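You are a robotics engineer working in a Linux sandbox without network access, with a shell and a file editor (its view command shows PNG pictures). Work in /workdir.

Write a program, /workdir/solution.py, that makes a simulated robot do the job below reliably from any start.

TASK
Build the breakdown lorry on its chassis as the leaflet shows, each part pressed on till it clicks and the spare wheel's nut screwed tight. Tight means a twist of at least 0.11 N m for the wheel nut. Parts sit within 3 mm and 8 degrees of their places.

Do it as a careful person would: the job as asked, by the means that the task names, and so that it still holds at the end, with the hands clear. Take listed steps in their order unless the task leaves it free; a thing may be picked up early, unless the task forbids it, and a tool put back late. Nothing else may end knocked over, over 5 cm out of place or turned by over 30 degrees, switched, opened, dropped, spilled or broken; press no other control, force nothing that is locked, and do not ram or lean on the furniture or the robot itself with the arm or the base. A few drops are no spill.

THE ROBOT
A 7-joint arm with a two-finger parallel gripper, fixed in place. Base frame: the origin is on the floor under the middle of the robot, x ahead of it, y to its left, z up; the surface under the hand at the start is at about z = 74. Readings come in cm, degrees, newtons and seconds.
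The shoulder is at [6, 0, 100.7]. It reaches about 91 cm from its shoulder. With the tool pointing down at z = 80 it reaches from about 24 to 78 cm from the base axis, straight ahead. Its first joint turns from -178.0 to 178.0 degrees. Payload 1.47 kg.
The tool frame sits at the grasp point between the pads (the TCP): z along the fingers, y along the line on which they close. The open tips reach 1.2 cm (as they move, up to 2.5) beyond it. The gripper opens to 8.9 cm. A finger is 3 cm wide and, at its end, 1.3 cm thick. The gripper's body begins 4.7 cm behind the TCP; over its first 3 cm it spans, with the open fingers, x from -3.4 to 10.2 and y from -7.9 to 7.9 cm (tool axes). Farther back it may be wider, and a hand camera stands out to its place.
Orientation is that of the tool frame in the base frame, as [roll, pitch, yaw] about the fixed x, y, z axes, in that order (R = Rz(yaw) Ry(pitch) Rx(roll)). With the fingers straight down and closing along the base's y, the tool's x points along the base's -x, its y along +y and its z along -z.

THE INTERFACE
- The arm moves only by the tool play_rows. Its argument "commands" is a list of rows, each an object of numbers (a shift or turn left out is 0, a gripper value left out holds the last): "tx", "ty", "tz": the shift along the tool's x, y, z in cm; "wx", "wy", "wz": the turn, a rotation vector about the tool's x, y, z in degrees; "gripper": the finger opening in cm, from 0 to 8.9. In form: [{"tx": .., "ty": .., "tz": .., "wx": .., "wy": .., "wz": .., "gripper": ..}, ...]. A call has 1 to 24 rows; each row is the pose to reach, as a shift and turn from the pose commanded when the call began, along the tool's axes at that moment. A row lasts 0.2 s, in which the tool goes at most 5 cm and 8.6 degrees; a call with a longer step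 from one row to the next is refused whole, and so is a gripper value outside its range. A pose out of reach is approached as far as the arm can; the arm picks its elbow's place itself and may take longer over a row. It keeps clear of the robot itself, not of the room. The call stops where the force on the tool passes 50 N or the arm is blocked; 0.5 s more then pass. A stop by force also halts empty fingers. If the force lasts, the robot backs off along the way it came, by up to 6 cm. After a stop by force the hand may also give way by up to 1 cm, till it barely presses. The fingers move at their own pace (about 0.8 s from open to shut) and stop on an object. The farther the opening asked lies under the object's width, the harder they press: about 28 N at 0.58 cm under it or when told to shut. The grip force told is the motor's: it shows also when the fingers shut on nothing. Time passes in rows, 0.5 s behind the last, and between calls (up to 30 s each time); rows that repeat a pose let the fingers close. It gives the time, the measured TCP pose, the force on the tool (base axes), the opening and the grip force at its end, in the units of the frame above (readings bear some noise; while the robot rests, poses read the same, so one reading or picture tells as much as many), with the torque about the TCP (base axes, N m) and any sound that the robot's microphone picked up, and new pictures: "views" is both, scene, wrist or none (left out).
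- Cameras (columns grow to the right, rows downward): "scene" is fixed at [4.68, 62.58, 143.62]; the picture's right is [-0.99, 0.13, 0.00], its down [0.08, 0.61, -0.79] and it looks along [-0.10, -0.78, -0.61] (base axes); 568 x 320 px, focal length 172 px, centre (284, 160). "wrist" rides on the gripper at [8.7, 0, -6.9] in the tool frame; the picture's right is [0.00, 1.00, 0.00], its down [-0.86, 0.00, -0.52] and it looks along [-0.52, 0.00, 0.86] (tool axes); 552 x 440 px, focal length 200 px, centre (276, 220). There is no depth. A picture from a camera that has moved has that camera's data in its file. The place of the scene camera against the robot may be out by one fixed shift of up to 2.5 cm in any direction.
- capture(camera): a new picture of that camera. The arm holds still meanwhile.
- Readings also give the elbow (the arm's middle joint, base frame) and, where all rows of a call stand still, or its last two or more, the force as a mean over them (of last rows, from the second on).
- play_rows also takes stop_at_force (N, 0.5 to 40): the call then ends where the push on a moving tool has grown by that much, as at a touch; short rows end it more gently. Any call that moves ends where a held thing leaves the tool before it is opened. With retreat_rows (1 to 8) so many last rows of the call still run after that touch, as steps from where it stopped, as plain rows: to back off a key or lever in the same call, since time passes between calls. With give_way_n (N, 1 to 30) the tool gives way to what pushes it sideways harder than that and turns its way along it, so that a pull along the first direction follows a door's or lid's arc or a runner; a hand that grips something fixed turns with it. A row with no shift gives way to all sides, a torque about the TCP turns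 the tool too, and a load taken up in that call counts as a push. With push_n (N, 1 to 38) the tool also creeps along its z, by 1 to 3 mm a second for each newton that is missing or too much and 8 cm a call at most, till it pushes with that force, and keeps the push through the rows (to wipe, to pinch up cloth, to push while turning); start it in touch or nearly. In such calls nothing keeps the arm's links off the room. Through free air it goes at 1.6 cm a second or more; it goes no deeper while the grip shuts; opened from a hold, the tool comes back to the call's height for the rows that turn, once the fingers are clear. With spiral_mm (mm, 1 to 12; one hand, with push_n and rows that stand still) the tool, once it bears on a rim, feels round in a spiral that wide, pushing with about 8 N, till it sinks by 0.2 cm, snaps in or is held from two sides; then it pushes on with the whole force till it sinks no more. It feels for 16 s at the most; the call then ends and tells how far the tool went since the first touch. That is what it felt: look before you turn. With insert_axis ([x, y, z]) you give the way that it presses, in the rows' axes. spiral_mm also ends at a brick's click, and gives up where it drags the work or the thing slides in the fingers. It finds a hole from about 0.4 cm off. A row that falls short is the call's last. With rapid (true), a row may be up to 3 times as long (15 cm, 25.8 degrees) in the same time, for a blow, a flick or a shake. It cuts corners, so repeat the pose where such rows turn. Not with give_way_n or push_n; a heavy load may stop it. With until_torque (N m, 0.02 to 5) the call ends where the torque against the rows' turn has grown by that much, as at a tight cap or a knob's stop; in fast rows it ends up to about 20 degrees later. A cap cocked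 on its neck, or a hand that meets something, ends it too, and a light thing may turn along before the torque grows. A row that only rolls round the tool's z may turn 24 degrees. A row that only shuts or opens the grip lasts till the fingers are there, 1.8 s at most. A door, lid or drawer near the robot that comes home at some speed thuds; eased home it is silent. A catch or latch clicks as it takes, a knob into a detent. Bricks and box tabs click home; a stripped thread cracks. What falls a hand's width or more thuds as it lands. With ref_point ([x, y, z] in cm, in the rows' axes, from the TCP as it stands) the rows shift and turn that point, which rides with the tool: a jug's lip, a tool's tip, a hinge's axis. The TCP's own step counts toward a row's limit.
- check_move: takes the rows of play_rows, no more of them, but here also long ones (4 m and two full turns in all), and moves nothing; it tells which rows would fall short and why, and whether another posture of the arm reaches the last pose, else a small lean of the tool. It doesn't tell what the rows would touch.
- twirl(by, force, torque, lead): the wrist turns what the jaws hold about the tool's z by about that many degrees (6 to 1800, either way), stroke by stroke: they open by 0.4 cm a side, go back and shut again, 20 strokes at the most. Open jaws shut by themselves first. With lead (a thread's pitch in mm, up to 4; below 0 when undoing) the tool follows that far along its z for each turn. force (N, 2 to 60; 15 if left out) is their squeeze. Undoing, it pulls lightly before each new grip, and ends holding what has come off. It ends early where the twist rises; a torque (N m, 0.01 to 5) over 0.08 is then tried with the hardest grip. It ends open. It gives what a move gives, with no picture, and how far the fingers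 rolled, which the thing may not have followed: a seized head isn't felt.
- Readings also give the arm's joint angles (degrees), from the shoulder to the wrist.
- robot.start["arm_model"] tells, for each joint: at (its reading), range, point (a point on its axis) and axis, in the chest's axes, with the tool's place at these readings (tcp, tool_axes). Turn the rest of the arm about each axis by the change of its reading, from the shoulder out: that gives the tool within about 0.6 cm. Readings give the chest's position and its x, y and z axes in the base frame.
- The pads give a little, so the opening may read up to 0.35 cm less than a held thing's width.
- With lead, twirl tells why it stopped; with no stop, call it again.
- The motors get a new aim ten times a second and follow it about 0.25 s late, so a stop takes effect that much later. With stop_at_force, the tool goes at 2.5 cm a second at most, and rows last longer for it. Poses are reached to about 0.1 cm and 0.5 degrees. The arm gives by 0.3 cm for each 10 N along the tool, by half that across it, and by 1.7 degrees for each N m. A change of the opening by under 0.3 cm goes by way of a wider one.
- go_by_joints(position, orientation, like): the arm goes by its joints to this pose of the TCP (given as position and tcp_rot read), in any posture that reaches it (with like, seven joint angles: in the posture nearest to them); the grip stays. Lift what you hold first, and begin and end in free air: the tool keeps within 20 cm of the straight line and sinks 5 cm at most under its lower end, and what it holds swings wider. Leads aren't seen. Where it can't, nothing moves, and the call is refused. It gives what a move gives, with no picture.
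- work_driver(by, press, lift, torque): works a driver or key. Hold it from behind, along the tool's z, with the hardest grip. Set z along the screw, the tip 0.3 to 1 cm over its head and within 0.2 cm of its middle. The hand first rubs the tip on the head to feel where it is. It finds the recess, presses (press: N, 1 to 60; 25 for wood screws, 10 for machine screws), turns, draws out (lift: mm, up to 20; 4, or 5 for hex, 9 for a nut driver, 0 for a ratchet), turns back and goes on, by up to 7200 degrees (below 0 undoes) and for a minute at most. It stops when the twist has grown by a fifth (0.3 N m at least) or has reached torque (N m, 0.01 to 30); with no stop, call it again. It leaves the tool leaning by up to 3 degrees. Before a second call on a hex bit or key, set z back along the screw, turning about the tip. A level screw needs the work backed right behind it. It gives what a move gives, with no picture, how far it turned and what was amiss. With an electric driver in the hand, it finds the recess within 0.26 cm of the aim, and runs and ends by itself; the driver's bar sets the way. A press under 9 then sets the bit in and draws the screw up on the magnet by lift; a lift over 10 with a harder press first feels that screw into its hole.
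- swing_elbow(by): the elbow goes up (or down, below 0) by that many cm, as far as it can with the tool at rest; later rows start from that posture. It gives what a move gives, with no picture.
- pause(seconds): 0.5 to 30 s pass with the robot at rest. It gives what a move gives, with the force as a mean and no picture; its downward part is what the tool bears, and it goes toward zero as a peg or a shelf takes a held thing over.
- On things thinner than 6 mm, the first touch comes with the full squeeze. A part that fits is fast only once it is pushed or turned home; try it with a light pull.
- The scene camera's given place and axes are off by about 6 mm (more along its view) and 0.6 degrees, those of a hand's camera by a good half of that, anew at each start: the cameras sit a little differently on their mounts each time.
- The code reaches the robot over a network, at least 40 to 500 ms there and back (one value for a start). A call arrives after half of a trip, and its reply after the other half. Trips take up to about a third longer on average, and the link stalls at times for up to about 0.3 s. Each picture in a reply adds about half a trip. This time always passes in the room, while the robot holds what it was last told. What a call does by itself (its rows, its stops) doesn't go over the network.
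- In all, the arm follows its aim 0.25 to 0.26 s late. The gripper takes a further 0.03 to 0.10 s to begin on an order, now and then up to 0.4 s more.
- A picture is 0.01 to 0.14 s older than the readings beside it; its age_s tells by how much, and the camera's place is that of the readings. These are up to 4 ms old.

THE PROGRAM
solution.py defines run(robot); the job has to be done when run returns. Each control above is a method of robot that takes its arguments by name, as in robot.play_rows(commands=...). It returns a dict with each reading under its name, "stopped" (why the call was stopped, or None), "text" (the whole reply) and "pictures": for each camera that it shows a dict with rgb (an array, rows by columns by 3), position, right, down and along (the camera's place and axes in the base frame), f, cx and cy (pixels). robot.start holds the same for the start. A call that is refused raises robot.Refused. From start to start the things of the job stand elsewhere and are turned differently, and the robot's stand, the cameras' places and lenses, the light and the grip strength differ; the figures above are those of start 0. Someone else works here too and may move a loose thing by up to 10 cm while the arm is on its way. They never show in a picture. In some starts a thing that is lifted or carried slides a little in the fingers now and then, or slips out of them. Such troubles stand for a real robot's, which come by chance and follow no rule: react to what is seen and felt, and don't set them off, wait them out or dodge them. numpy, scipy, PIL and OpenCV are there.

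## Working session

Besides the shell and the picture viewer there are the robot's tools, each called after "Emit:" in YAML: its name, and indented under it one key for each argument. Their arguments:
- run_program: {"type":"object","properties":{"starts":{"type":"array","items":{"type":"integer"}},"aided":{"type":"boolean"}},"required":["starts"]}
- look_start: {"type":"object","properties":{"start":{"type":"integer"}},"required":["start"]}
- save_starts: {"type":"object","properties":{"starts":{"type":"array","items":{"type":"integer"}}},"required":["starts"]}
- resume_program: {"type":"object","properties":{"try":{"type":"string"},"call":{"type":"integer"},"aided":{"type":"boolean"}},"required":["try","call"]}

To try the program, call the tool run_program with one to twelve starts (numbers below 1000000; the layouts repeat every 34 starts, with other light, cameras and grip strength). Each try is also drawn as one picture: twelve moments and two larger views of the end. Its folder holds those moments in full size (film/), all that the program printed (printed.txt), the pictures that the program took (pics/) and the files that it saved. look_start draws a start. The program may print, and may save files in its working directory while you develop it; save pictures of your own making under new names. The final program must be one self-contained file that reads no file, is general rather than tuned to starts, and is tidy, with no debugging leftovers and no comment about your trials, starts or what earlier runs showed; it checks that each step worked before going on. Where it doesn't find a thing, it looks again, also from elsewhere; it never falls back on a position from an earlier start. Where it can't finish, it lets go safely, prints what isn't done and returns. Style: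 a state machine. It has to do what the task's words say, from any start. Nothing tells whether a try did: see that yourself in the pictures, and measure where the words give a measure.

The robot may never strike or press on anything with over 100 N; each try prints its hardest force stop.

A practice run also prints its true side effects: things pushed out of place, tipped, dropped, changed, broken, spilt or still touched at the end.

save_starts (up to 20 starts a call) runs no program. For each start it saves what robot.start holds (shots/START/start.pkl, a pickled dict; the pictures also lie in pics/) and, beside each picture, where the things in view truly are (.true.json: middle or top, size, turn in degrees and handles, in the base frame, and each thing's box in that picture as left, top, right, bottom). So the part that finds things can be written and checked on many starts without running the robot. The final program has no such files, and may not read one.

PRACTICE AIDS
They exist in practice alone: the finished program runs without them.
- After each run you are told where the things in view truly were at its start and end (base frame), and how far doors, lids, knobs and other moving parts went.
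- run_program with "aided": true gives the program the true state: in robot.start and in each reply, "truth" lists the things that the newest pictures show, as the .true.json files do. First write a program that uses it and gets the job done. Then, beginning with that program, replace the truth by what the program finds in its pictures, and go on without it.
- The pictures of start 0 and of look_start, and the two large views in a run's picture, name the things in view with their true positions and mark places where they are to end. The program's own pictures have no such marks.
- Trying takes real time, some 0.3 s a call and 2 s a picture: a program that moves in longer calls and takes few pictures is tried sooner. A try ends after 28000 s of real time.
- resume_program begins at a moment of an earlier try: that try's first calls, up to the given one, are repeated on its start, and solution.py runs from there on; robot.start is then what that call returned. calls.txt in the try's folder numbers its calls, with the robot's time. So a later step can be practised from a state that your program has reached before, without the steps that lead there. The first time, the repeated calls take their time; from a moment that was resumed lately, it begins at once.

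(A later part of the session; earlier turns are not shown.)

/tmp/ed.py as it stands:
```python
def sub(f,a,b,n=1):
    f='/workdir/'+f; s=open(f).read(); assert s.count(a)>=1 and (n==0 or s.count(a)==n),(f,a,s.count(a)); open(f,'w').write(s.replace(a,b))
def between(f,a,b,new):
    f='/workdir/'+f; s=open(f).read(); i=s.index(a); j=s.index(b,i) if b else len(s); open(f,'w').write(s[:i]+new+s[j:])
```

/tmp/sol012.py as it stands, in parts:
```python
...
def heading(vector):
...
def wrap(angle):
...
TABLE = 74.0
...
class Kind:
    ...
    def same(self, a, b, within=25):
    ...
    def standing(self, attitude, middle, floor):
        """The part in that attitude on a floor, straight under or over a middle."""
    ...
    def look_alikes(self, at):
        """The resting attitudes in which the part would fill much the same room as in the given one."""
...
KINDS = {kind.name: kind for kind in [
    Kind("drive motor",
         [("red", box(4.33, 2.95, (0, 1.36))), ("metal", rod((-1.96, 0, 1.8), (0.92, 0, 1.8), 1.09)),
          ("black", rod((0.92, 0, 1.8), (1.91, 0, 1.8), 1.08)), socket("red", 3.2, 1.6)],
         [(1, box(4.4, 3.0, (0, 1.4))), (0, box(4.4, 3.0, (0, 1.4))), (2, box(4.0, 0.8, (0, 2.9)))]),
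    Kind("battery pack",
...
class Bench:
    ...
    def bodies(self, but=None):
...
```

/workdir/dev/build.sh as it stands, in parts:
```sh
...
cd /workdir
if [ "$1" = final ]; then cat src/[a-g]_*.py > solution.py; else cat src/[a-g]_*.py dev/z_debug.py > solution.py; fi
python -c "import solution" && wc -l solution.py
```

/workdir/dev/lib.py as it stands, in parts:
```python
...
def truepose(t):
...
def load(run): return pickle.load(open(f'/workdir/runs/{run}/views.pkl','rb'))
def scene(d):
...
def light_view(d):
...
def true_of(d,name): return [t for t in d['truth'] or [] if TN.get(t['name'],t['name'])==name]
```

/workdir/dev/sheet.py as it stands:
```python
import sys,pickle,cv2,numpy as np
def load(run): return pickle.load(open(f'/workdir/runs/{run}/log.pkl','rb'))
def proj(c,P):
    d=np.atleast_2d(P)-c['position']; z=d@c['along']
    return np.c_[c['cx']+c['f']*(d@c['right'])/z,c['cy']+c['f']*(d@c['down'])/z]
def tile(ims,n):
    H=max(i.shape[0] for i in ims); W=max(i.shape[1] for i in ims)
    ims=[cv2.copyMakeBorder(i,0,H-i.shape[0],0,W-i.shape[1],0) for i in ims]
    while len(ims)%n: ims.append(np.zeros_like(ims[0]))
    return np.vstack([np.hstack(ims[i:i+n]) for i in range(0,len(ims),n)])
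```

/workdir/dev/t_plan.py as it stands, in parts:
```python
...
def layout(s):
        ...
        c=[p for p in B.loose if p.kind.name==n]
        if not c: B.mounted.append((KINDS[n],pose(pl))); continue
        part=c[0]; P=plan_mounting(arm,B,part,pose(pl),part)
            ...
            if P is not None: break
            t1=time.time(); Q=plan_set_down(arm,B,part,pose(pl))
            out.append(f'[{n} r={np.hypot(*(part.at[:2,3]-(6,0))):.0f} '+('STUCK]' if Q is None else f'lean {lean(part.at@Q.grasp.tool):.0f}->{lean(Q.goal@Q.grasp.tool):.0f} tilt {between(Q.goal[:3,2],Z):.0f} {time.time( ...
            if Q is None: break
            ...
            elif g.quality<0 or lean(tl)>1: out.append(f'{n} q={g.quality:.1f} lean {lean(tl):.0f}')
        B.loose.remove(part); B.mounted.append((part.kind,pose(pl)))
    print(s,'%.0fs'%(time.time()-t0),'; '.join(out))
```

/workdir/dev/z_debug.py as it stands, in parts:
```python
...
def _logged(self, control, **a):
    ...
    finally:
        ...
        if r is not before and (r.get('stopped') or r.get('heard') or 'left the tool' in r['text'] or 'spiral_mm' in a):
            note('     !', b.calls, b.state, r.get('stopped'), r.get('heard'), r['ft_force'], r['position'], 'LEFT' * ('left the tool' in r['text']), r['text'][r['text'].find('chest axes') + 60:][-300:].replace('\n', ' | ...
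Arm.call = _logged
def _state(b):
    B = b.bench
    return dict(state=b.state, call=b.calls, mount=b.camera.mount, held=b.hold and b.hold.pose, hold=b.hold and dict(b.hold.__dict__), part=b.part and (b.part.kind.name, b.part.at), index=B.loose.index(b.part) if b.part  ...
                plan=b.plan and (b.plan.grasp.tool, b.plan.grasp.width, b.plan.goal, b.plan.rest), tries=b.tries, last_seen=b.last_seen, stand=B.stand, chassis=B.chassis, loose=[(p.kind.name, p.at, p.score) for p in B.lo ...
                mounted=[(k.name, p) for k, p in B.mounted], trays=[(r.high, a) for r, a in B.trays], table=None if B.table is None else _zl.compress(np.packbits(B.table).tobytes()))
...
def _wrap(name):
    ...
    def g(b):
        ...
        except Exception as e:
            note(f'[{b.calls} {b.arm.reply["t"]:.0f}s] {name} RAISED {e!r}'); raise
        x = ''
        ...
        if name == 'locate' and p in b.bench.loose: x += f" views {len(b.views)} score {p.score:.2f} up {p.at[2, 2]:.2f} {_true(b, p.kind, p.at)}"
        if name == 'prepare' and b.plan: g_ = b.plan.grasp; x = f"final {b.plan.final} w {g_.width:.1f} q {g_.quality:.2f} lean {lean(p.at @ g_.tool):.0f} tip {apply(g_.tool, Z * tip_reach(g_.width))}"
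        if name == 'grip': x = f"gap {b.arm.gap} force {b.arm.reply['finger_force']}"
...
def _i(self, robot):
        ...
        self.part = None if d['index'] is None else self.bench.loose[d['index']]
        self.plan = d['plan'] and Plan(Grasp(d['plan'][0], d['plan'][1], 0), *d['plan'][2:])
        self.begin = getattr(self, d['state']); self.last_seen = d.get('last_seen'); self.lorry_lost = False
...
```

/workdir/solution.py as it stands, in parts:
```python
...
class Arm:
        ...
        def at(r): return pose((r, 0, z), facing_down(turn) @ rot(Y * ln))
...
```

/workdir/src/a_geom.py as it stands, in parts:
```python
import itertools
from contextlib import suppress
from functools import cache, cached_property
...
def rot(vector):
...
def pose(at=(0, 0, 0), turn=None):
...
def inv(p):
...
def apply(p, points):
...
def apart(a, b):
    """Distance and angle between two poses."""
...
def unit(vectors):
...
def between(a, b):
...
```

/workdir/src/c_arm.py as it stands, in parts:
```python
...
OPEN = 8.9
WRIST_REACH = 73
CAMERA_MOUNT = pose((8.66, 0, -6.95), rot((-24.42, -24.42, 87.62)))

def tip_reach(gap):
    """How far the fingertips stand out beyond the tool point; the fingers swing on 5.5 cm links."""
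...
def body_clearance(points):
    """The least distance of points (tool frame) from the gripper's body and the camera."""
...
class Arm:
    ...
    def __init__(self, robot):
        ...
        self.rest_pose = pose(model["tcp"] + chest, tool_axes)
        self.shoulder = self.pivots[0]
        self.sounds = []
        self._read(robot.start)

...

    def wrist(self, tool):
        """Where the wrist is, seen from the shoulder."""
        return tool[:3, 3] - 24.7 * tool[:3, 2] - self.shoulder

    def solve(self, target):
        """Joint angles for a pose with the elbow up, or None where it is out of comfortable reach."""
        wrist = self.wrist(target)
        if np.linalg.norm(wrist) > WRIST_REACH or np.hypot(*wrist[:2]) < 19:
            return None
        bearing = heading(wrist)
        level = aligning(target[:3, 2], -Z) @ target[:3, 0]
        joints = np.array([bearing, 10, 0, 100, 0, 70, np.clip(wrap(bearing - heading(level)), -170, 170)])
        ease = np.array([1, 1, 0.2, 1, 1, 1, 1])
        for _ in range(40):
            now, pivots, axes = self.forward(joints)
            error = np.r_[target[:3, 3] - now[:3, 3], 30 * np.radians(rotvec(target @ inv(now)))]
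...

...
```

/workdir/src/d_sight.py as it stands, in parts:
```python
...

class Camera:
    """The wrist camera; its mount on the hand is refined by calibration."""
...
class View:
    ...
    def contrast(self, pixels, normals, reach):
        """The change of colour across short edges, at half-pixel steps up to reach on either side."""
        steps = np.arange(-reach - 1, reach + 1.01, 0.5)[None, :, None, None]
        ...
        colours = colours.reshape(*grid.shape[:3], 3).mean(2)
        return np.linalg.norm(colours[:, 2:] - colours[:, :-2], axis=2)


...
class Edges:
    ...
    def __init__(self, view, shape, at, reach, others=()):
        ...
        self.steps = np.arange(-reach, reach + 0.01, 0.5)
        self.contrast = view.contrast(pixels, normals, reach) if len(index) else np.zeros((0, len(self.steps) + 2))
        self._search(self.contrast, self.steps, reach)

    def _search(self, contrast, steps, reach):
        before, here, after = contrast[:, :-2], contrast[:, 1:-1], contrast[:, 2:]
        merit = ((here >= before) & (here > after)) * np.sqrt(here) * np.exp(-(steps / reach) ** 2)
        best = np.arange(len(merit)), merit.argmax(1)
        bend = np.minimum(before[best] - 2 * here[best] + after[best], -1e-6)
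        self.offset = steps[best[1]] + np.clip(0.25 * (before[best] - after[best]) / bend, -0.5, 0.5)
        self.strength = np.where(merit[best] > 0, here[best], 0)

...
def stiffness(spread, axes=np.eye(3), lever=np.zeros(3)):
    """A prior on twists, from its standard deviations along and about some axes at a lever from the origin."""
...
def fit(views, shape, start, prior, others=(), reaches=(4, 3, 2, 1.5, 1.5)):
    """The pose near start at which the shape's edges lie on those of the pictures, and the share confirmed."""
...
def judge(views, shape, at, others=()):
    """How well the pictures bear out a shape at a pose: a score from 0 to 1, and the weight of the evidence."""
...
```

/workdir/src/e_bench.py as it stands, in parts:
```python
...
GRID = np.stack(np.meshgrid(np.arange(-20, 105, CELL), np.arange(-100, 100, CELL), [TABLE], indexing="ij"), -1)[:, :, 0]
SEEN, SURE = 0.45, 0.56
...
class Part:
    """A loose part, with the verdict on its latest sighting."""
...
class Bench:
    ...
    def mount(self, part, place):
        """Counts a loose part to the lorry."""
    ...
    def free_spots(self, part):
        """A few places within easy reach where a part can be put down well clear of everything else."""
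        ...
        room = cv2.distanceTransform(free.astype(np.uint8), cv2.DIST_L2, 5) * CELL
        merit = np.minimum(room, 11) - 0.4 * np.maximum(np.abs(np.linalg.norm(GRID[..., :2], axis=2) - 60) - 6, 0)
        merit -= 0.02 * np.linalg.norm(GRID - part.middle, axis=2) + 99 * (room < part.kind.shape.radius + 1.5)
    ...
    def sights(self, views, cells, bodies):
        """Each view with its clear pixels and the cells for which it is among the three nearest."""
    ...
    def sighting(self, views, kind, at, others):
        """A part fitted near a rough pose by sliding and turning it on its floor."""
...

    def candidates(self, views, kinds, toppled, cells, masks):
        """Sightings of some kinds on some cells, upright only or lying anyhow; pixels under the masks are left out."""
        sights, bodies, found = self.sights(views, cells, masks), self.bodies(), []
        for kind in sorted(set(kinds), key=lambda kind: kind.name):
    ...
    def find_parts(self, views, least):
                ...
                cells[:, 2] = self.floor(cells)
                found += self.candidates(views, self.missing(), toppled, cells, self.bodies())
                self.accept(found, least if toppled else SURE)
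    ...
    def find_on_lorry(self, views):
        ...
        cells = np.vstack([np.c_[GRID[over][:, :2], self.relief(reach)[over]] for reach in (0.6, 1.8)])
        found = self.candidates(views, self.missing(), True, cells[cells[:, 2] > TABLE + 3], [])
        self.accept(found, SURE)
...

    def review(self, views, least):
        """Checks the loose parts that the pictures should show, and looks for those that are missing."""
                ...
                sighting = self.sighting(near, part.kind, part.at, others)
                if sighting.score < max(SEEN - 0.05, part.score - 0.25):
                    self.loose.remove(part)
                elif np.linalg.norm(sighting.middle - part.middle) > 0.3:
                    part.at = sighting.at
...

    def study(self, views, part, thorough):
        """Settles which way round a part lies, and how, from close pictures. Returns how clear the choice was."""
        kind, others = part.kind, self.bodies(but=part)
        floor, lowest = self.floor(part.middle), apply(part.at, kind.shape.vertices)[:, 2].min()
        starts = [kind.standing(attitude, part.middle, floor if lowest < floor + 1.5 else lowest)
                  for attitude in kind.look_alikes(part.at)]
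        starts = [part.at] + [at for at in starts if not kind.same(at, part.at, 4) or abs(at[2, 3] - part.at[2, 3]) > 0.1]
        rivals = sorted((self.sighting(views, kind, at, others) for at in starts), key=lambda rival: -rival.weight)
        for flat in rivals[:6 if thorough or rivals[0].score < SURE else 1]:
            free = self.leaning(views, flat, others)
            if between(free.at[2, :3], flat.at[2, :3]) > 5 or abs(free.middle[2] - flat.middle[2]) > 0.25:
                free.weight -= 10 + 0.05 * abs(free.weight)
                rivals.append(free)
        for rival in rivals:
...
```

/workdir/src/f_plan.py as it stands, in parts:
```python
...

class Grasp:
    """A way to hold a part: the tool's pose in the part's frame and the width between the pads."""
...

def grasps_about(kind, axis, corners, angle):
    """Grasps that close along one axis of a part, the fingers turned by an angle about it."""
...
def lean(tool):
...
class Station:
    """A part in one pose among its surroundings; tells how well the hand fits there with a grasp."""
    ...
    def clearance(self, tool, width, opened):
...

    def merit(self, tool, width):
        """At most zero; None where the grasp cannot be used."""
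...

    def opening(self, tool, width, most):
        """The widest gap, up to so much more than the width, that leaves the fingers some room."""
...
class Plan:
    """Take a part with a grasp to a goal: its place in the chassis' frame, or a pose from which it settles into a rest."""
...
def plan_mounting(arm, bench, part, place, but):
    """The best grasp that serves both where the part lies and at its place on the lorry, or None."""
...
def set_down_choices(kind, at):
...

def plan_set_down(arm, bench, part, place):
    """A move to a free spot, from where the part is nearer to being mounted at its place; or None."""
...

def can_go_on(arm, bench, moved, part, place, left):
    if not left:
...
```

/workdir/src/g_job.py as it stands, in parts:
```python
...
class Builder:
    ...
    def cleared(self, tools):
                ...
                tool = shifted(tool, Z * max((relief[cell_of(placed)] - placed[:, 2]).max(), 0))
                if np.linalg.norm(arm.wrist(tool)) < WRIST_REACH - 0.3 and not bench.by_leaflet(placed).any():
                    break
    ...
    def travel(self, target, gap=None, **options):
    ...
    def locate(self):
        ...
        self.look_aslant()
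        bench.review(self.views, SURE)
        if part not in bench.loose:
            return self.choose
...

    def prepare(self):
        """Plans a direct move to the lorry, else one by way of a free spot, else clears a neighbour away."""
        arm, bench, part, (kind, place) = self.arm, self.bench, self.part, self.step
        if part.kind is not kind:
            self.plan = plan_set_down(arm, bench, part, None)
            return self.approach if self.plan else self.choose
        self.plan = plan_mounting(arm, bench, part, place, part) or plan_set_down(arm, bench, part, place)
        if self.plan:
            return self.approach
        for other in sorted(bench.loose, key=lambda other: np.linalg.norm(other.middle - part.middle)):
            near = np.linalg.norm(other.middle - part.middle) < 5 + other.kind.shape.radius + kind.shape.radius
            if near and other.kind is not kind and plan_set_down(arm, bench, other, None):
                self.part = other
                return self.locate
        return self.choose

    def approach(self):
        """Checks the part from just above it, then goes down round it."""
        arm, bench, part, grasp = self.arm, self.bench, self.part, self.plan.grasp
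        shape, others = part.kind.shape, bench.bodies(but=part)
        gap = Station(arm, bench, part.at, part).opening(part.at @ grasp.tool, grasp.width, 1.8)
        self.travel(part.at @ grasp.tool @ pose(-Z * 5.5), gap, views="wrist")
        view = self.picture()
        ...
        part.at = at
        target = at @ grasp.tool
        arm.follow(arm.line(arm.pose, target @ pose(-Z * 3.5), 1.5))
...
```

View /tmp/o.png

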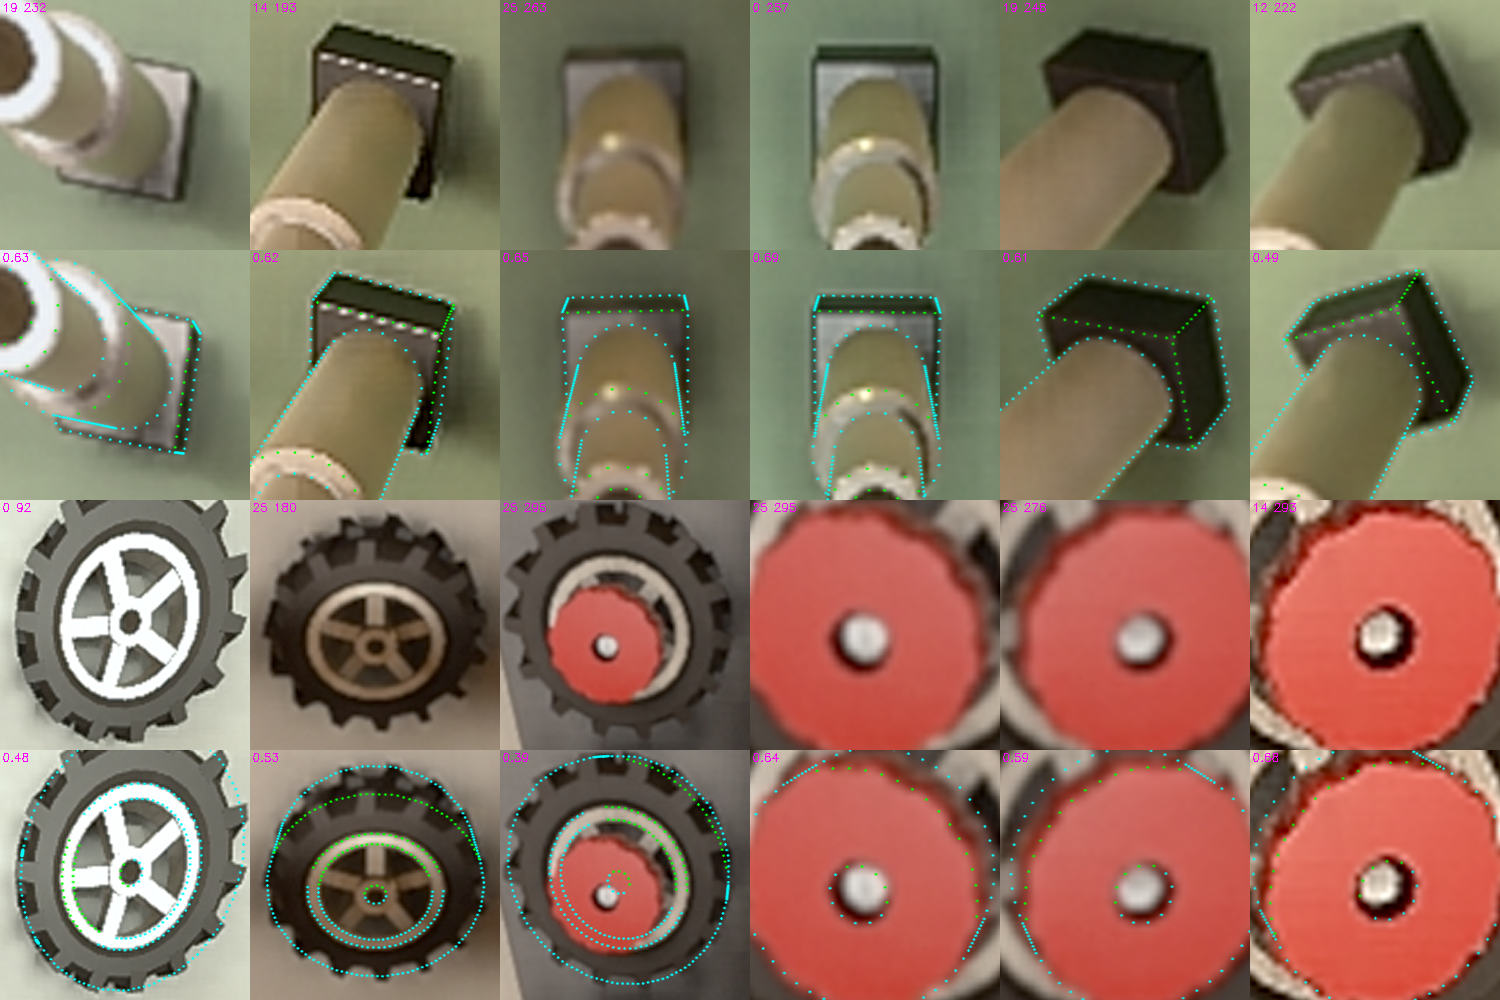

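```bash
cd /workdir && python - <<'E'
import sys; sys.path.insert(0,'/tmp')
from ed import *
f='src/d_sight.py'
sub(f,'''        """The change of colour across short edges, at half-pixel steps up to reach on either side."""''','''        """The relative and the plain change of colour across short edges, at half-pixel steps up to reach either way."""''')
sub(f,'''        return np.linalg.norm(colours[:, 2:] - colours[:, :-2], axis=2)
''','''        return [np.linalg.norm(scale[:, 2:] - scale[:, :-2], axis=2) for scale in (colours, np.exp(GAMMA * colours))]
''')
sub(f,'''        self.contrast = view.contrast(pixels, normals, reach) if len(index) else np.zeros((0, len(self.steps) + 2))
        self._search(self.contrast, self.steps, reach)

    def _search(self, contrast, steps, reach):
        before, here, after = contrast[:, :-2], contrast[:, 1:-1], contrast[:, 2:]
        merit = ((here >= before) & (here > after)) * np.sqrt(here) * np.exp(-(steps / reach) ** 2)
''','''        self.contrast, plain = view.contrast(pixels, normals, reach) if len(index) else np.zeros((2, 0, len(self.steps) + 2))
        self._search(plain, self.contrast[:, 1:-1], self.steps, reach)

    def _search(self, plain, relative, steps, reach):
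        """Blur leaves the peak of the plain change in place; the relative change tells how strong the edge is."""
        before, here, after = plain[:, :-2], plain[:, 1:-1], plain[:, 2:]
        merit = ((here >= before) & (here > after)) * np.sqrt(relative) * np.exp(-(steps / reach) ** 2)
''')
sub(f,"np.where(merit[best] > 0, here[best], 0)","np.where(merit[best] > 0, relative[best], 0)")
sub(f,"class Camera:","GAMMA = 1.0\n\n\nclass Camera:")
E
cd dev; cat > t_acc.py <<'E'
# accuracy of the fitted poses for the located parts
from lib import *
import lib
def cases(runs):
    for run in runs:
        L=load(run)
        for i,d in enumerate(L):
            if d['state']=='approach' and i+1<len(L) and L[i+1]['state']=='grip':
                k=KINDS[d['part'][0]]; T=true_of(d,k.name)
                if not T: continue
                t=min(T,key=lambda t:np.linalg.norm(t['centre']-d['part'][1][:3,3]))
                if t['tilt']>2: continue
                j=i
                while L[j-1]['state']=='locate': j-=1
                v,B=scene(d); yield run,k,[light_view(x) for x in L[j:i]],v,light_view(L[i+1]),truepose(t),d['part'][1],B.bodies(but=B.loose[d['index']])
def err(k,at,tr): return np.r_[(at-tr)[:2,3],0 if k.round else min((wrap(heading(at[:,0])-heading((tr@w)[:,0])) for w in k.twins),key=abs)]
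if __name__=='__main__':
    C=list(cases(['012_start%d'%s for s in (0,12,14,19,22,25,28)]))
    for g in map(float,sys.argv[1:]):
        lib.GAMMA=g; R={}
        for run,k,V,v,gv,tr,at0,O in C:
            sp=stiffness((1,1,.003,.02,.02,5)); a=fit(V,k.shape,at0,sp,O,(3,2,1.5,1.5))[0]; b=fit(V+[v],k.shape,a,sp,O,(3,2,1.5,1.5))[0]
            R.setdefault(k.name,[]).append((*err(k,b,tr),judge(V,k.shape,a,O)[0],run[-2:] in('22','28')))
        print('gamma',g)
        for n,r in R.items():
            r=np.array(r); print('  %-14s xy rms %.3f max %.2f yaw rms %.1f max %.1f score sharp %.2f blurry %.2f'%(n,np.sqrt((r[:,:2]**2).mean()),np.abs(r[:,:2]).max(),np.sqrt((r[:,2]**2).mean()),np.abs(r[:,2]).max(),r[r[:,4]==0,3].mean(),r[r[:,4]==1,3].mean()))
E
export OPENBLAS_NUM_THREADS=1 MALLOC_MMAP_THRESHOLD_=1000000000 MALLOC_TRIM_THRESHOLD_=1000000000; (python t_acc.py 0.01 1 > /tmp/a1 & python t_acc.py 2.2 > /tmp/a2; wait); cat /tmp/a1 /tmp/a2
```

```text
bash:  4145 Killed                     python t_acc.py 2.2 > /tmp/a2
```

```bash
cd /workdir/dev && free -g | head -2 && pkill -f t_acc; python - <<'E'
s=open('t_acc.py').read(); i=s.index("if __name__")
open('t_acc.py','w').write(s[:i]+'''if __name__=='__main__':
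    G=list(map(float,sys.argv[1:])); R={}
    for run,k,V,v,gv,tr,at0,O in cases(['012_start%d'%s for s in (0,12,14,19,22,25,28)]):
        for g in G:
            lib.GAMMA=g
            sp=stiffness((1,1,.003,.02,.02,5)); a=fit(V,k.shape,at0,sp,O,(3,2,1.5,1.5))[0]; b=fit(V+[v],k.shape,a,sp,O,(3,2,1.5,1.5))[0]
            R.setdefault(k.name,{}).setdefault(g,[]).append((*err(k,b,tr),judge(V,k.shape,a,O)[0],run[-2:] in('22','28')))
    print('xy rms, max; yaw rms, max; score sharp, blurry')
    for n in R:
        print(n.ljust(14),' | '.join('%.3f %.2f  %.1f %.1f  %.2f %.2f'%(np.sqrt((r[:,:2]**2).mean()),np.abs(r[:,:2]).max(),np.sqrt((r[:,2]**2).mean()),np.abs(r[:,2]).max(),r[r[:,4]==0,3].mean(),r[r[:,4]==1,3].mean()) for r in map(np.array,R[n].values())))
''')
E
export OPENBLAS_NUM_THREADS=1; time python t_acc.py 0.01 1 2.2
```

```text
               total        used        free      shared  buff/cache   available
Mem:               3           0           3           0           0           3
xy rms, max; yaw rms, max; score sharp, blurry
battery pack   0.027 0.05  0.5 0.8  0.70 0.60 | 0.028 0.05  0.5 0.7  0.72 0.62 | 0.029 0.05  0.5 0.8  0.71 0.60
drive motor    0.034 0.08  0.5 0.7  0.64 0.57 | 0.025 0.05  0.3 0.6  0.66 0.62 | 0.022 0.05  0.3 0.5  0.66 0.65
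dashboard      0.030 0.05  0.7 1.3  0.72 0.60 | 0.028 0.05  0.5 0.7  0.78 0.70 | 0.029 0.05  0.5 0.8  0.79 0.76
seat           0.042 0.10  0.9 2.6  0.73 0.60 | 0.035 0.07  0.6 1.6  0.78 0.72 | 0.033 0.07  0.4 0.9  0.80 0.80
cab            0.025 0.04  0.4 0.6  0.73 0.59 | 0.029 0.05  0.4 0.6  0.78 0.69 | 0.028 0.05  0.4 0.7  0.77 0.72
bumper         0.210 0.76  0.5 0.9  0.70 0.62 | 0.209 0.76  0.4 0.9  0.71 0.63 | 0.206 0.74  0.4 0.8  0.71 0.61
bonnet         0.049 0.12  0.6 1.0  0.68 0.60 | 0.045 0.11  0.5 0.7  0.75 0.70 | 0.044 0.09  0.5 0.7  0.75 0.71
spare wheel    0.028 0.05  0.0 0.0  0.52 0.49 | 0.022 0.05  0.0 0.0  0.54 0.53 | 0.022 0.05  0.0 0.0  0.53 0.53
wheel nut      0.054 0.11  0.0 0.0  0.64 0.56 | 0.039 0.08  0.0 0.0  0.68 0.61 | 0.038 0.07  0.0 0.0  0.70 0.68
light bar      0.030 0.06  0.9 1.5  0.66 0.64 | 0.031 0.06  0.5 0.9  0.71 0.68 | 0.031 0.06  0.5 1.0  0.71 0.65
exhaust stack  0.024 0.05  4.0 8.8  0.57 0.48 | 0.024 0.04  1.2 3.1  0.60 0.52 | 0.024 0.04  0.5 1.2  0.61 0.56
crane post     0.033 0.08  1.0 1.6  0.72 0.57 | 0.028 0.05  0.6 0.9  0.74 0.64 | 0.027 0.05  0.5 0.9  0.74 0.68
crane jib      0.041 0.08  0.5 0.9  0.69 0.58 | 0.042 0.08  0.5 0.9  0.73 0.66 | 0.044 0.09  0.5 0.8  0.73 0.69
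real	9m3.441s
user	3m43.286s
sys	4m57.434s
```

```bash
cd /workdir && python - <<'E'
import sys; sys.path.insert(0,'/tmp')
from ed import *
f='src/d_sight.py'
sub(f,"GAMMA = 1.0\n\n\n","GAMMA = 2.2\n\n\n")
sub(f,"The relative and the plain change of colour across","The relative and the linear change of light across")
sub(f,"peak of the plain change","peak of the linear change")
sub(f,"self.contrast, plain =","self.contrast, linear =");sub(f,"self._search(plain,","self._search(linear,");sub(f,"def _search(self, plain,","def _search(self, linear,")
sub(f,"plain[:, :-2], plain[:, 1:-1], plain[:, 2:]","linear[:, :-2], linear[:, 1:-1], linear[:, 2:]")
f='src/c_arm.py'
sub(f,"WRIST_REACH = 73\n","")
between(f,'    def wrist(self, tool):','        bearing = heading(wrist)','''    def wrist(self, tool):
        """Where the tool's axis passes the wrist, seen from the shoulder."""
        return tool[:3, 3] - self.wrist_back * tool[:3, 2] - self.shoulder

    def spare_reach(self, tool):
        """How much farther the arm could stretch; its wrist joint lies beside the tool's axis."""
        wrist, axis = self.wrist(tool), tool[:3, 2]
        return self.full_stretch - np.linalg.norm(wrist - self.wrist_aside * unit(wrist - axis * (wrist @ axis)))

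    def solve(self, target):
        """Joint angles for a pose with the elbow up, or None where it is out of comfortable reach."""
        wrist = self.wrist(target)
        if self.spare_reach(target) < 0.35 or np.hypot(*wrist[:2]) < 19:
            return None
''')
sub(f,'''        self.shoulder = self.pivots[0]
''','''        self.shoulder, elbow, wrist = self.pivots[[1, 3, 5]]
        self.full_stretch = np.linalg.norm(elbow - self.shoulder) + np.linalg.norm(wrist - elbow)
        local = apply(inv(self.rest_pose), wrist)
        self.wrist_back, self.wrist_aside = -local[2], np.hypot(*local[:2])
''')
sub('src/g_job.py','np.linalg.norm(arm.wrist(tool)) < WRIST_REACH - 0.3','arm.spare_reach(tool) > 1.2')
f='src/e_bench.py'
between(f,'    def study(self','        for flat in rivals','''    def study(self, views, part, thorough):
        """Settles which way round a part lies, and how, from close pictures. Returns how clear the choice was."""
        kind, others = part.kind, self.bodies(but=part)
        floor, lowest = self.floor(part.middle), apply(part.at, kind.shape.vertices)[:, 2].min()
        floor = floor if lowest < floor + 1.5 else lowest
        cells = GRID[np.linalg.norm((GRID - part.middle)[..., :2], axis=2) < 2.2] + Z * (floor - TABLE)
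        starts = [part.at] + [found.at for found in self.candidates(views, [kind], True, cells, others, others)]
        rivals = [self.sighting(views, kind, at, others) for at in starts]
        best = max(rivals, key=lambda rival: rival.weight)
        rivals += [self.sighting(views, kind, kind.standing(attitude, best.middle, floor), others)
                   for attitude in kind.look_alikes(best.at)]
        rivals.sort(key=lambda rival: -rival.weight)
''')
sub(f,'def candidates(self, views, kinds, toppled, cells, masks):','def candidates(self, views, kinds, toppled, cells, masks, bodies):')
sub(f,'sights, bodies, found = self.sights(views, cells, masks), self.bodies(), []','sights, found = self.sights(views, cells, masks), []')
sub(f,'toppled, cells, self.bodies())','toppled, cells, self.bodies(), self.bodies())')
sub(f,'cells[cells[:, 2] > TABLE + 3], [])','cells[cells[:, 2] > TABLE + 3], [], self.bodies())')
sub(f,'def review(self, views, least):','def review(self, views, least, wanted=None):')
sub(f,'if sighting.score < max(SEEN - 0.05, part.score - 0.25):','if sighting.score < (max(SEEN - 0.05, part.score - 0.25) if part is wanted else SEEN - 0.1):')
sub(f,'elif np.linalg.norm(sighting.middle - part.middle) > 0.3:','elif sighting.score > SURE and np.linalg.norm(sighting.middle - part.middle) > 0.3:')
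sub('src/g_job.py','''        bench.review(self.views, SURE)
''','''        bench.review(self.views, SURE, part)
''')
f='src/f_plan.py'
between(f,'class Grasp:','def grasps_about','''SKEWS = sorted(itertools.product(range(-30, 31, 10), (0, -15, 15, -28, 28, -38, 38)), key=np.linalg.norm)[1:]


class Grasp:
    """A way to hold a part: the tool's pose in the part's frame and the width between the pads.

    The hand may come in askew, in another pose and round a wider span; the part then swivels as the fingers shut.
    """

    def __init__(self, tool, width, quality=0, entry=None, span=None):
        self.tool, self.width, self.quality = tool, width, quality
        self.entry, self.span = (tool, width) if entry is None else (entry, span)


''')
between(f,'    def merit(self, tool, width):','    def opening','''    def merit(self, tool, width, span=None):
        """At most zero; None where the grasp cannot be used."""
        if span is None and abs(tool[2, 1]) > 0.35 or lean(tool) > 62 or self.arm.spare_reach(tool) < 0:
            return None
        room = self.clearance(tool, width, (span or width) + self.least)
        strain = self.strain(tool) if room > 0.14 else None
        return None if strain is None else -2 * max(0.45 - room, 0) - 0.2 * max(1 - room, 0) - 0.6 * strain

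    def square(self, kind, tool, width):
        """The merit of coming in squarely, and that grasp; or None."""
        merit = self.merit(self.at @ tool, width)
        return None if merit is None else (merit, Grasp(tool, width))

    def askew(self, kind, tool, width):
        """The merit of the least skew with which the hand fits, and that grasp; or None."""
        square, tip = self.at @ tool, tip_reach(width)
        pinch, level = apply(square, Z * (tip - 0.5)), unit(np.cross(square[:3, 1], Z))
        for roll, yaw in SKEWS:
            entry = pose(pinch, rot(Z * yaw) @ rot(level * roll)) @ pose(-pinch) @ square
            if self.arm.spare_reach(entry) < 0.4:
                continue
            own = apply(inv(entry) @ self.at, kind.shape.cloud)
            beside = own[np.abs(own[:, 0]) < 1.7]
            sides = beside[beside[:, 2] < tip - 0.45, 1]
            if len(sides) and min(sides.max(), -sides.min()) > 0.3 * width and body_clearance(own) > 0.3:
                span = max(2 * np.abs(beside[beside[:, 2] < tip + 0.2, 1]).max(), width)
                merit = self.merit(entry, width, span) if span < OPEN - 0.6 else None
                if merit is not None:
                    return merit - 0.03 * np.hypot(roll, yaw), Grasp(tool, width, 0, inv(self.at) @ entry, span)
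        return None

''')
between(f,'def plan_set_down(','def can_go_on','''def plan_set_down(arm, bench, part, place, askew=False):
    """A move to a free spot, from where the part is nearer to being mounted at its place; or None."""
    kind, pick = part.kind, Station(arm, bench, part.at, part)
    choices, tried = [], Counter()
    for merit, twin, grasp, stance, left in set_down_choices(kind, part.at):
        if len(choices) > 30 or choices and merit < max(choice[0] for choice in choices):
            break
        attitude = tuple((twin @ grasp.tool)[:3, :3].round(2).ravel())
        tried[attitude] += not stance.tilt
        if not askew or not stance.tilt and tried[attitude] < 5:
            way = (pick.askew if askew else pick.square)(kind, twin @ grasp.tool, grasp.width)
            choices += [(merit + way[0], twin, way[1], stance, left)] if way else []
    for _, twin, grasp, stance, left in sorted(choices, key=lambda choice: -choice[0])[:3]:
        landings = []
        for spot, yaw in itertools.product(bench.free_spots(part), range(0, 360, 30)):
            frame = pose(spot, rot(Z * yaw)) @ pose(apply(stance.settled, kind.shape.middle) * (-1, -1, 0))
            goal = frame @ stance.at @ inv(twin)
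            merit = Station(arm, bench, goal, part).merit(goal @ grasp.tool, grasp.width)
            if merit is not None:
                landings.append((merit - 0.002 * np.linalg.norm(spot - part.middle), goal, frame @ stance.settled @ inv(twin)))
        for _, goal, rest in sorted(landings, key=lambda landing: -landing[0])[:12]:
            if place is None or can_go_on(arm, bench, Part(kind, rest), part, place, left):
                return Plan(grasp, goal, rest)
    return None


''')
sub('src/a_geom.py','from contextlib','from collections import Counter\nfrom contextlib')
sub('src/e_bench.py','''np.abs(np.linalg.norm(GRID[..., :2], axis=2) - 60) - 6, 0)''','''np.abs(np.linalg.norm(GRID[..., :2], axis=2) - 56) - 8, 0)''')
g='src/g_job.py'
between(g,'    def prepare(self):','    def approach','''    def prepare(self):
        """Plans a direct move to the lorry, else one by way of a free spot, else clears a neighbour away."""
        arm, bench, part, (kind, place) = self.arm, self.bench, self.part, self.step
        if part.kind is not kind:
            self.plan = plan_set_down(arm, bench, part, None)
            return self.approach if self.plan else self.choose
        self.plan = plan_mounting(arm, bench, part, place, part) or plan_set_down(arm, bench, part, place)
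        if not self.plan and self.tries % 4 < 3:
            self.plan = plan_set_down(arm, bench, part, place, askew=True)
        if self.plan:
            return self.approach
        for other in sorted(bench.loose, key=lambda other: np.linalg.norm(other.middle - part.middle)):
            near = np.linalg.norm(other.middle - part.middle) < 5 + other.kind.shape.radius + kind.shape.radius
            if near and other.kind is not kind and plan_set_down(arm, bench, other, None):
                self.part = other
                return self.locate
        return self.choose

''')
sub(g,'''opening(part.at @ grasp.tool, grasp.width, 1.8)
        self.travel(part.at @ grasp.tool @''','''opening(part.at @ grasp.entry, grasp.span, 1.8)
        self.travel(part.at @ grasp.entry @''')
sub(g,'target = at @ grasp.tool','target = at @ grasp.entry')
sub('dev/t_plan.py','Q=plan_set_down(arm,B,part,pose(pl))','Q=plan_set_down(arm,B,part,pose(pl)) or plan_set_down(arm,B,part,pose(pl),True)')
sub('dev/t_plan.py',"f'lean {lean(part.at@Q.grasp.tool):.0f}->","f'skew {apart(Q.grasp.tool,Q.grasp.entry)[1]:.0f} lean {lean(part.at@Q.grasp.entry):.0f}->")
sub('dev/t_plan.py',"B.loose.remove(part); B.mounted.append((part.kind,pose(pl)))","B.mount(part,pose(pl))")
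sub('dev/t_plan.py',"if not c: B.mounted.append((KINDS[n],pose(pl))); continue","if not c: B.loose.append(Part(KINDS[n],pose(pl))); B.mount(B.loose[-1],pose(pl)); continue")
sub('dev/z_debug.py',"plan=b.plan and (b.plan.grasp.tool, b.plan.grasp.width, b.plan.goal, b.plan.rest)","plan=b.plan and (b.plan.grasp.tool, b.plan.grasp.width, b.plan.goal, b.plan.rest), entry=b.plan and (b.plan.grasp.entry, b.plan.grasp.span)")
sub('dev/z_debug.py',"Grasp(d['plan'][0], d['plan'][1], 0)","Grasp(d['plan'][0], d['plan'][1], 0, *(d.get('entry') or ()))")
sub('dev/z_debug.py',"lean {lean(p.at @ g_.tool):.0f}","skew {apart(g_.tool, g_.entry)[1]:.0f} lean {lean(p.at @ g_.entry):.0f}")
sub('dev/z_debug.py',"r.get('stopped'), r.get('heard')","str(r.get('stopped'))[:48], r.get('heard')")
sub('dev/z_debug.py',""", r['text'][r['text'].find('chest axes') + 60:][-300:].replace('\\n', ' | ') if 'spiral_mm' in a else '')""",")")
sub('dev/z_debug.py',"RAISED {e!r}')","RAISED {e!r} {b.arm.joints} {b.arm.pose[:3, 3]} spare {b.arm.spare_reach(b.arm.pose):.1f}')")
E
sh dev/build.sh; cd dev; cat > /tmp/env.sh <<'E'
export OPENBLAS_NUM_THREADS=1 MALLOC_MMAP_THRESHOLD_=1000000000 MALLOC_TRIM_THRESHOLD_=1000000000
E
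. /tmp/env.sh; python - <<'E'
from t_plan import *
arm,B=layout(9); print(arm.full_stretch,arm.wrist_back,arm.wrist_aside,arm.shoulder)
E
cat > t_study.py <<'E'
# t_study.py kinds|all runs: replays the study on the recorded close views
from lib import *
for run in sys.argv[2:]:
    L=load(run); i=0; out=[]
    while i<len(L):
        if L[i]['state']!='locate': i+=1; continue
        j=i
        while j<len(L) and L[j]['state']=='locate' and L[j]['tries']==L[i]['tries'] and L[j]['part'][0]==L[i]['part'][0]: j+=1
        S=L[i:j]; i=j; d=S[0]
        if len(S)<2 or sys.argv[1]!='all' and d['part'][0] not in sys.argv[1].split(','): continue
        _,B=scene(d); p=B.loose[d['index']]; k=p.kind; T=true_of(S[-1],k.name)
        if not T: continue
        t=min(T,key=lambda t:np.linalg.norm(t['centre']-p.middle)); V=[light_view(x) for x in S]; t0=time.time(); r=[]
        for n in range(2,len(V)+1):
            lead=B.study(V[:n],p,d['tries']>1); ok=k.same(p.at,truepose(t),8) if t['tilt']<5 else None
            r.append(f"{lead:.0f}{'' if ok else '?' if ok is None else 'WRONG up%.1f'%p.at[2,2]}")
        e=np.linalg.norm(p.middle-t['centre']); out.append(f"{k.name[-6:]}@{d['call']} {p.score:.2f} {'/'.join(r)}"+(f' OFF{e:.2f}' if e>.2 else ''))
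    print(run[4:],'%.1fs'%(time.time()-t0),'; '.join(out),flush=True)
E
(python t_plan.py 0 9 33 12 28 22 > /tmp/a1 2>&1 & python t_study.py "bumper,crane post" 012_start{33,0,12,22,28} > /tmp/a2 2>&1; wait); cat /tmp/a1 /tmp/a2
```

```text
2073 solution.py
64.88511295239348 24.680191986990394 7.605690204399241 [  6.     0.01 100.69]
0 32s dashboard q=0.8 lean 10; [crane post r=81 skew 0 lean 30->30 tilt 0 5s]
9 34s drive motor q=0.7 lean 10; [bonnet r=78 skew 0 lean 20->20 tilt 0 5s]; [wheel nut r=77 skew 0 lean 20->20 tilt 0 3s]; [light bar r=85 skew 15 lean 50->50 tilt 0 5s]; crane jib q=0.7 lean 10
33 26s [bumper r=41 skew 38 lean 20->20 tilt 0 7s]; light bar q=-0.9 lean 10
12 22s bonnet q=1.4 lean 10; [light bar r=42 skew 0 lean 10->60 tilt 20 2s]; [crane jib r=73 skew 0 lean 40->40 tilt 0 1s]
28 22s seat q=0.9 lean 10; bumper q=-0.3 lean 10; light bar q=-0.4 lean 20; [crane post r=85 skew 0 lean 40->40 tilt 0 1s]
22 20s 
start33 19.1s bumper@143 0.82 64; bumper@147 0.83 39/52/176; bumper@155 0.83 33; bumper@159 0.84 41/159; bumper@181 0.82 66; bumper@185 0.82 41; bumper@189 0.81 39/19; bumper@196 0.82 32; bumper@215 0.82 37/112; bumper@222 0.81 49/33; bumper@228 0.84 32/47; bumper@233 0.83 42/135
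start0 4.8s bumper@143 0.75 73; e post@303 0.81 82; e post@318 0.75 62
start12 2.2s bumper@154 0.79 88; e post@344 0.79 75
start22 5.6s bumper@131 0.67 45; e post@294 0.73 13/51
start28 5.2s bumper@136 0.60 36; e post@288 0.73 11/4/10WRONG up1.0/24WRONG up1.0; e post@323 0.71 68
```

```bash
cd /workdir; ls; ls runs | tail -20; wc -l src/* solution.py; cat dev/build.sh; cat /tmp/env.sh; cat /tmp/ed.py
```

```text
dev
pics
runs
shots
solution.py
src
start0
009_start25
009_start27
009_start28
009_start6
010_start17
011_start0
011_start12
011_start14
011_start19
011_start22
011_start25
012_start0
012_start12
012_start14
012_start19
012_start22
012_start25
012_start28
012_start33
013_start12
   235 src/a_geom.py
   183 src/b_kit.py
   210 src/c_arm.py
   345 src/d_sight.py
   314 src/e_bench.py
   240 src/f_plan.py
   441 src/g_job.py
  2073 solution.py
  4041 total
#!/bin/sh
cd /workdir
if [ "$1" = final ]; then cat src/[a-g]_*.py > solution.py; else cat src/[a-g]_*.py dev/z_debug.py > solution.py; fi
python -c "import solution" && wc -l solution.py
export OPENBLAS_NUM_THREADS=1 MALLOC_MMAP_THRESHOLD_=1000000000 MALLOC_TRIM_THRESHOLD_=1000000000
def sub(f,a,b,n=1):
    f='/workdir/'+f; s=open(f).read(); assert s.count(a)>=1 and (n==0 or s.count(a)==n),(f,a,s.count(a)); open(f,'w').write(s.replace(a,b))
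def between(f,a,b,new):
    f='/workdir/'+f; s=open(f).read(); i=s.index(a); j=s.index(b,i) if b else len(s); open(f,'w').write(s[:i]+new+s[j:])
```

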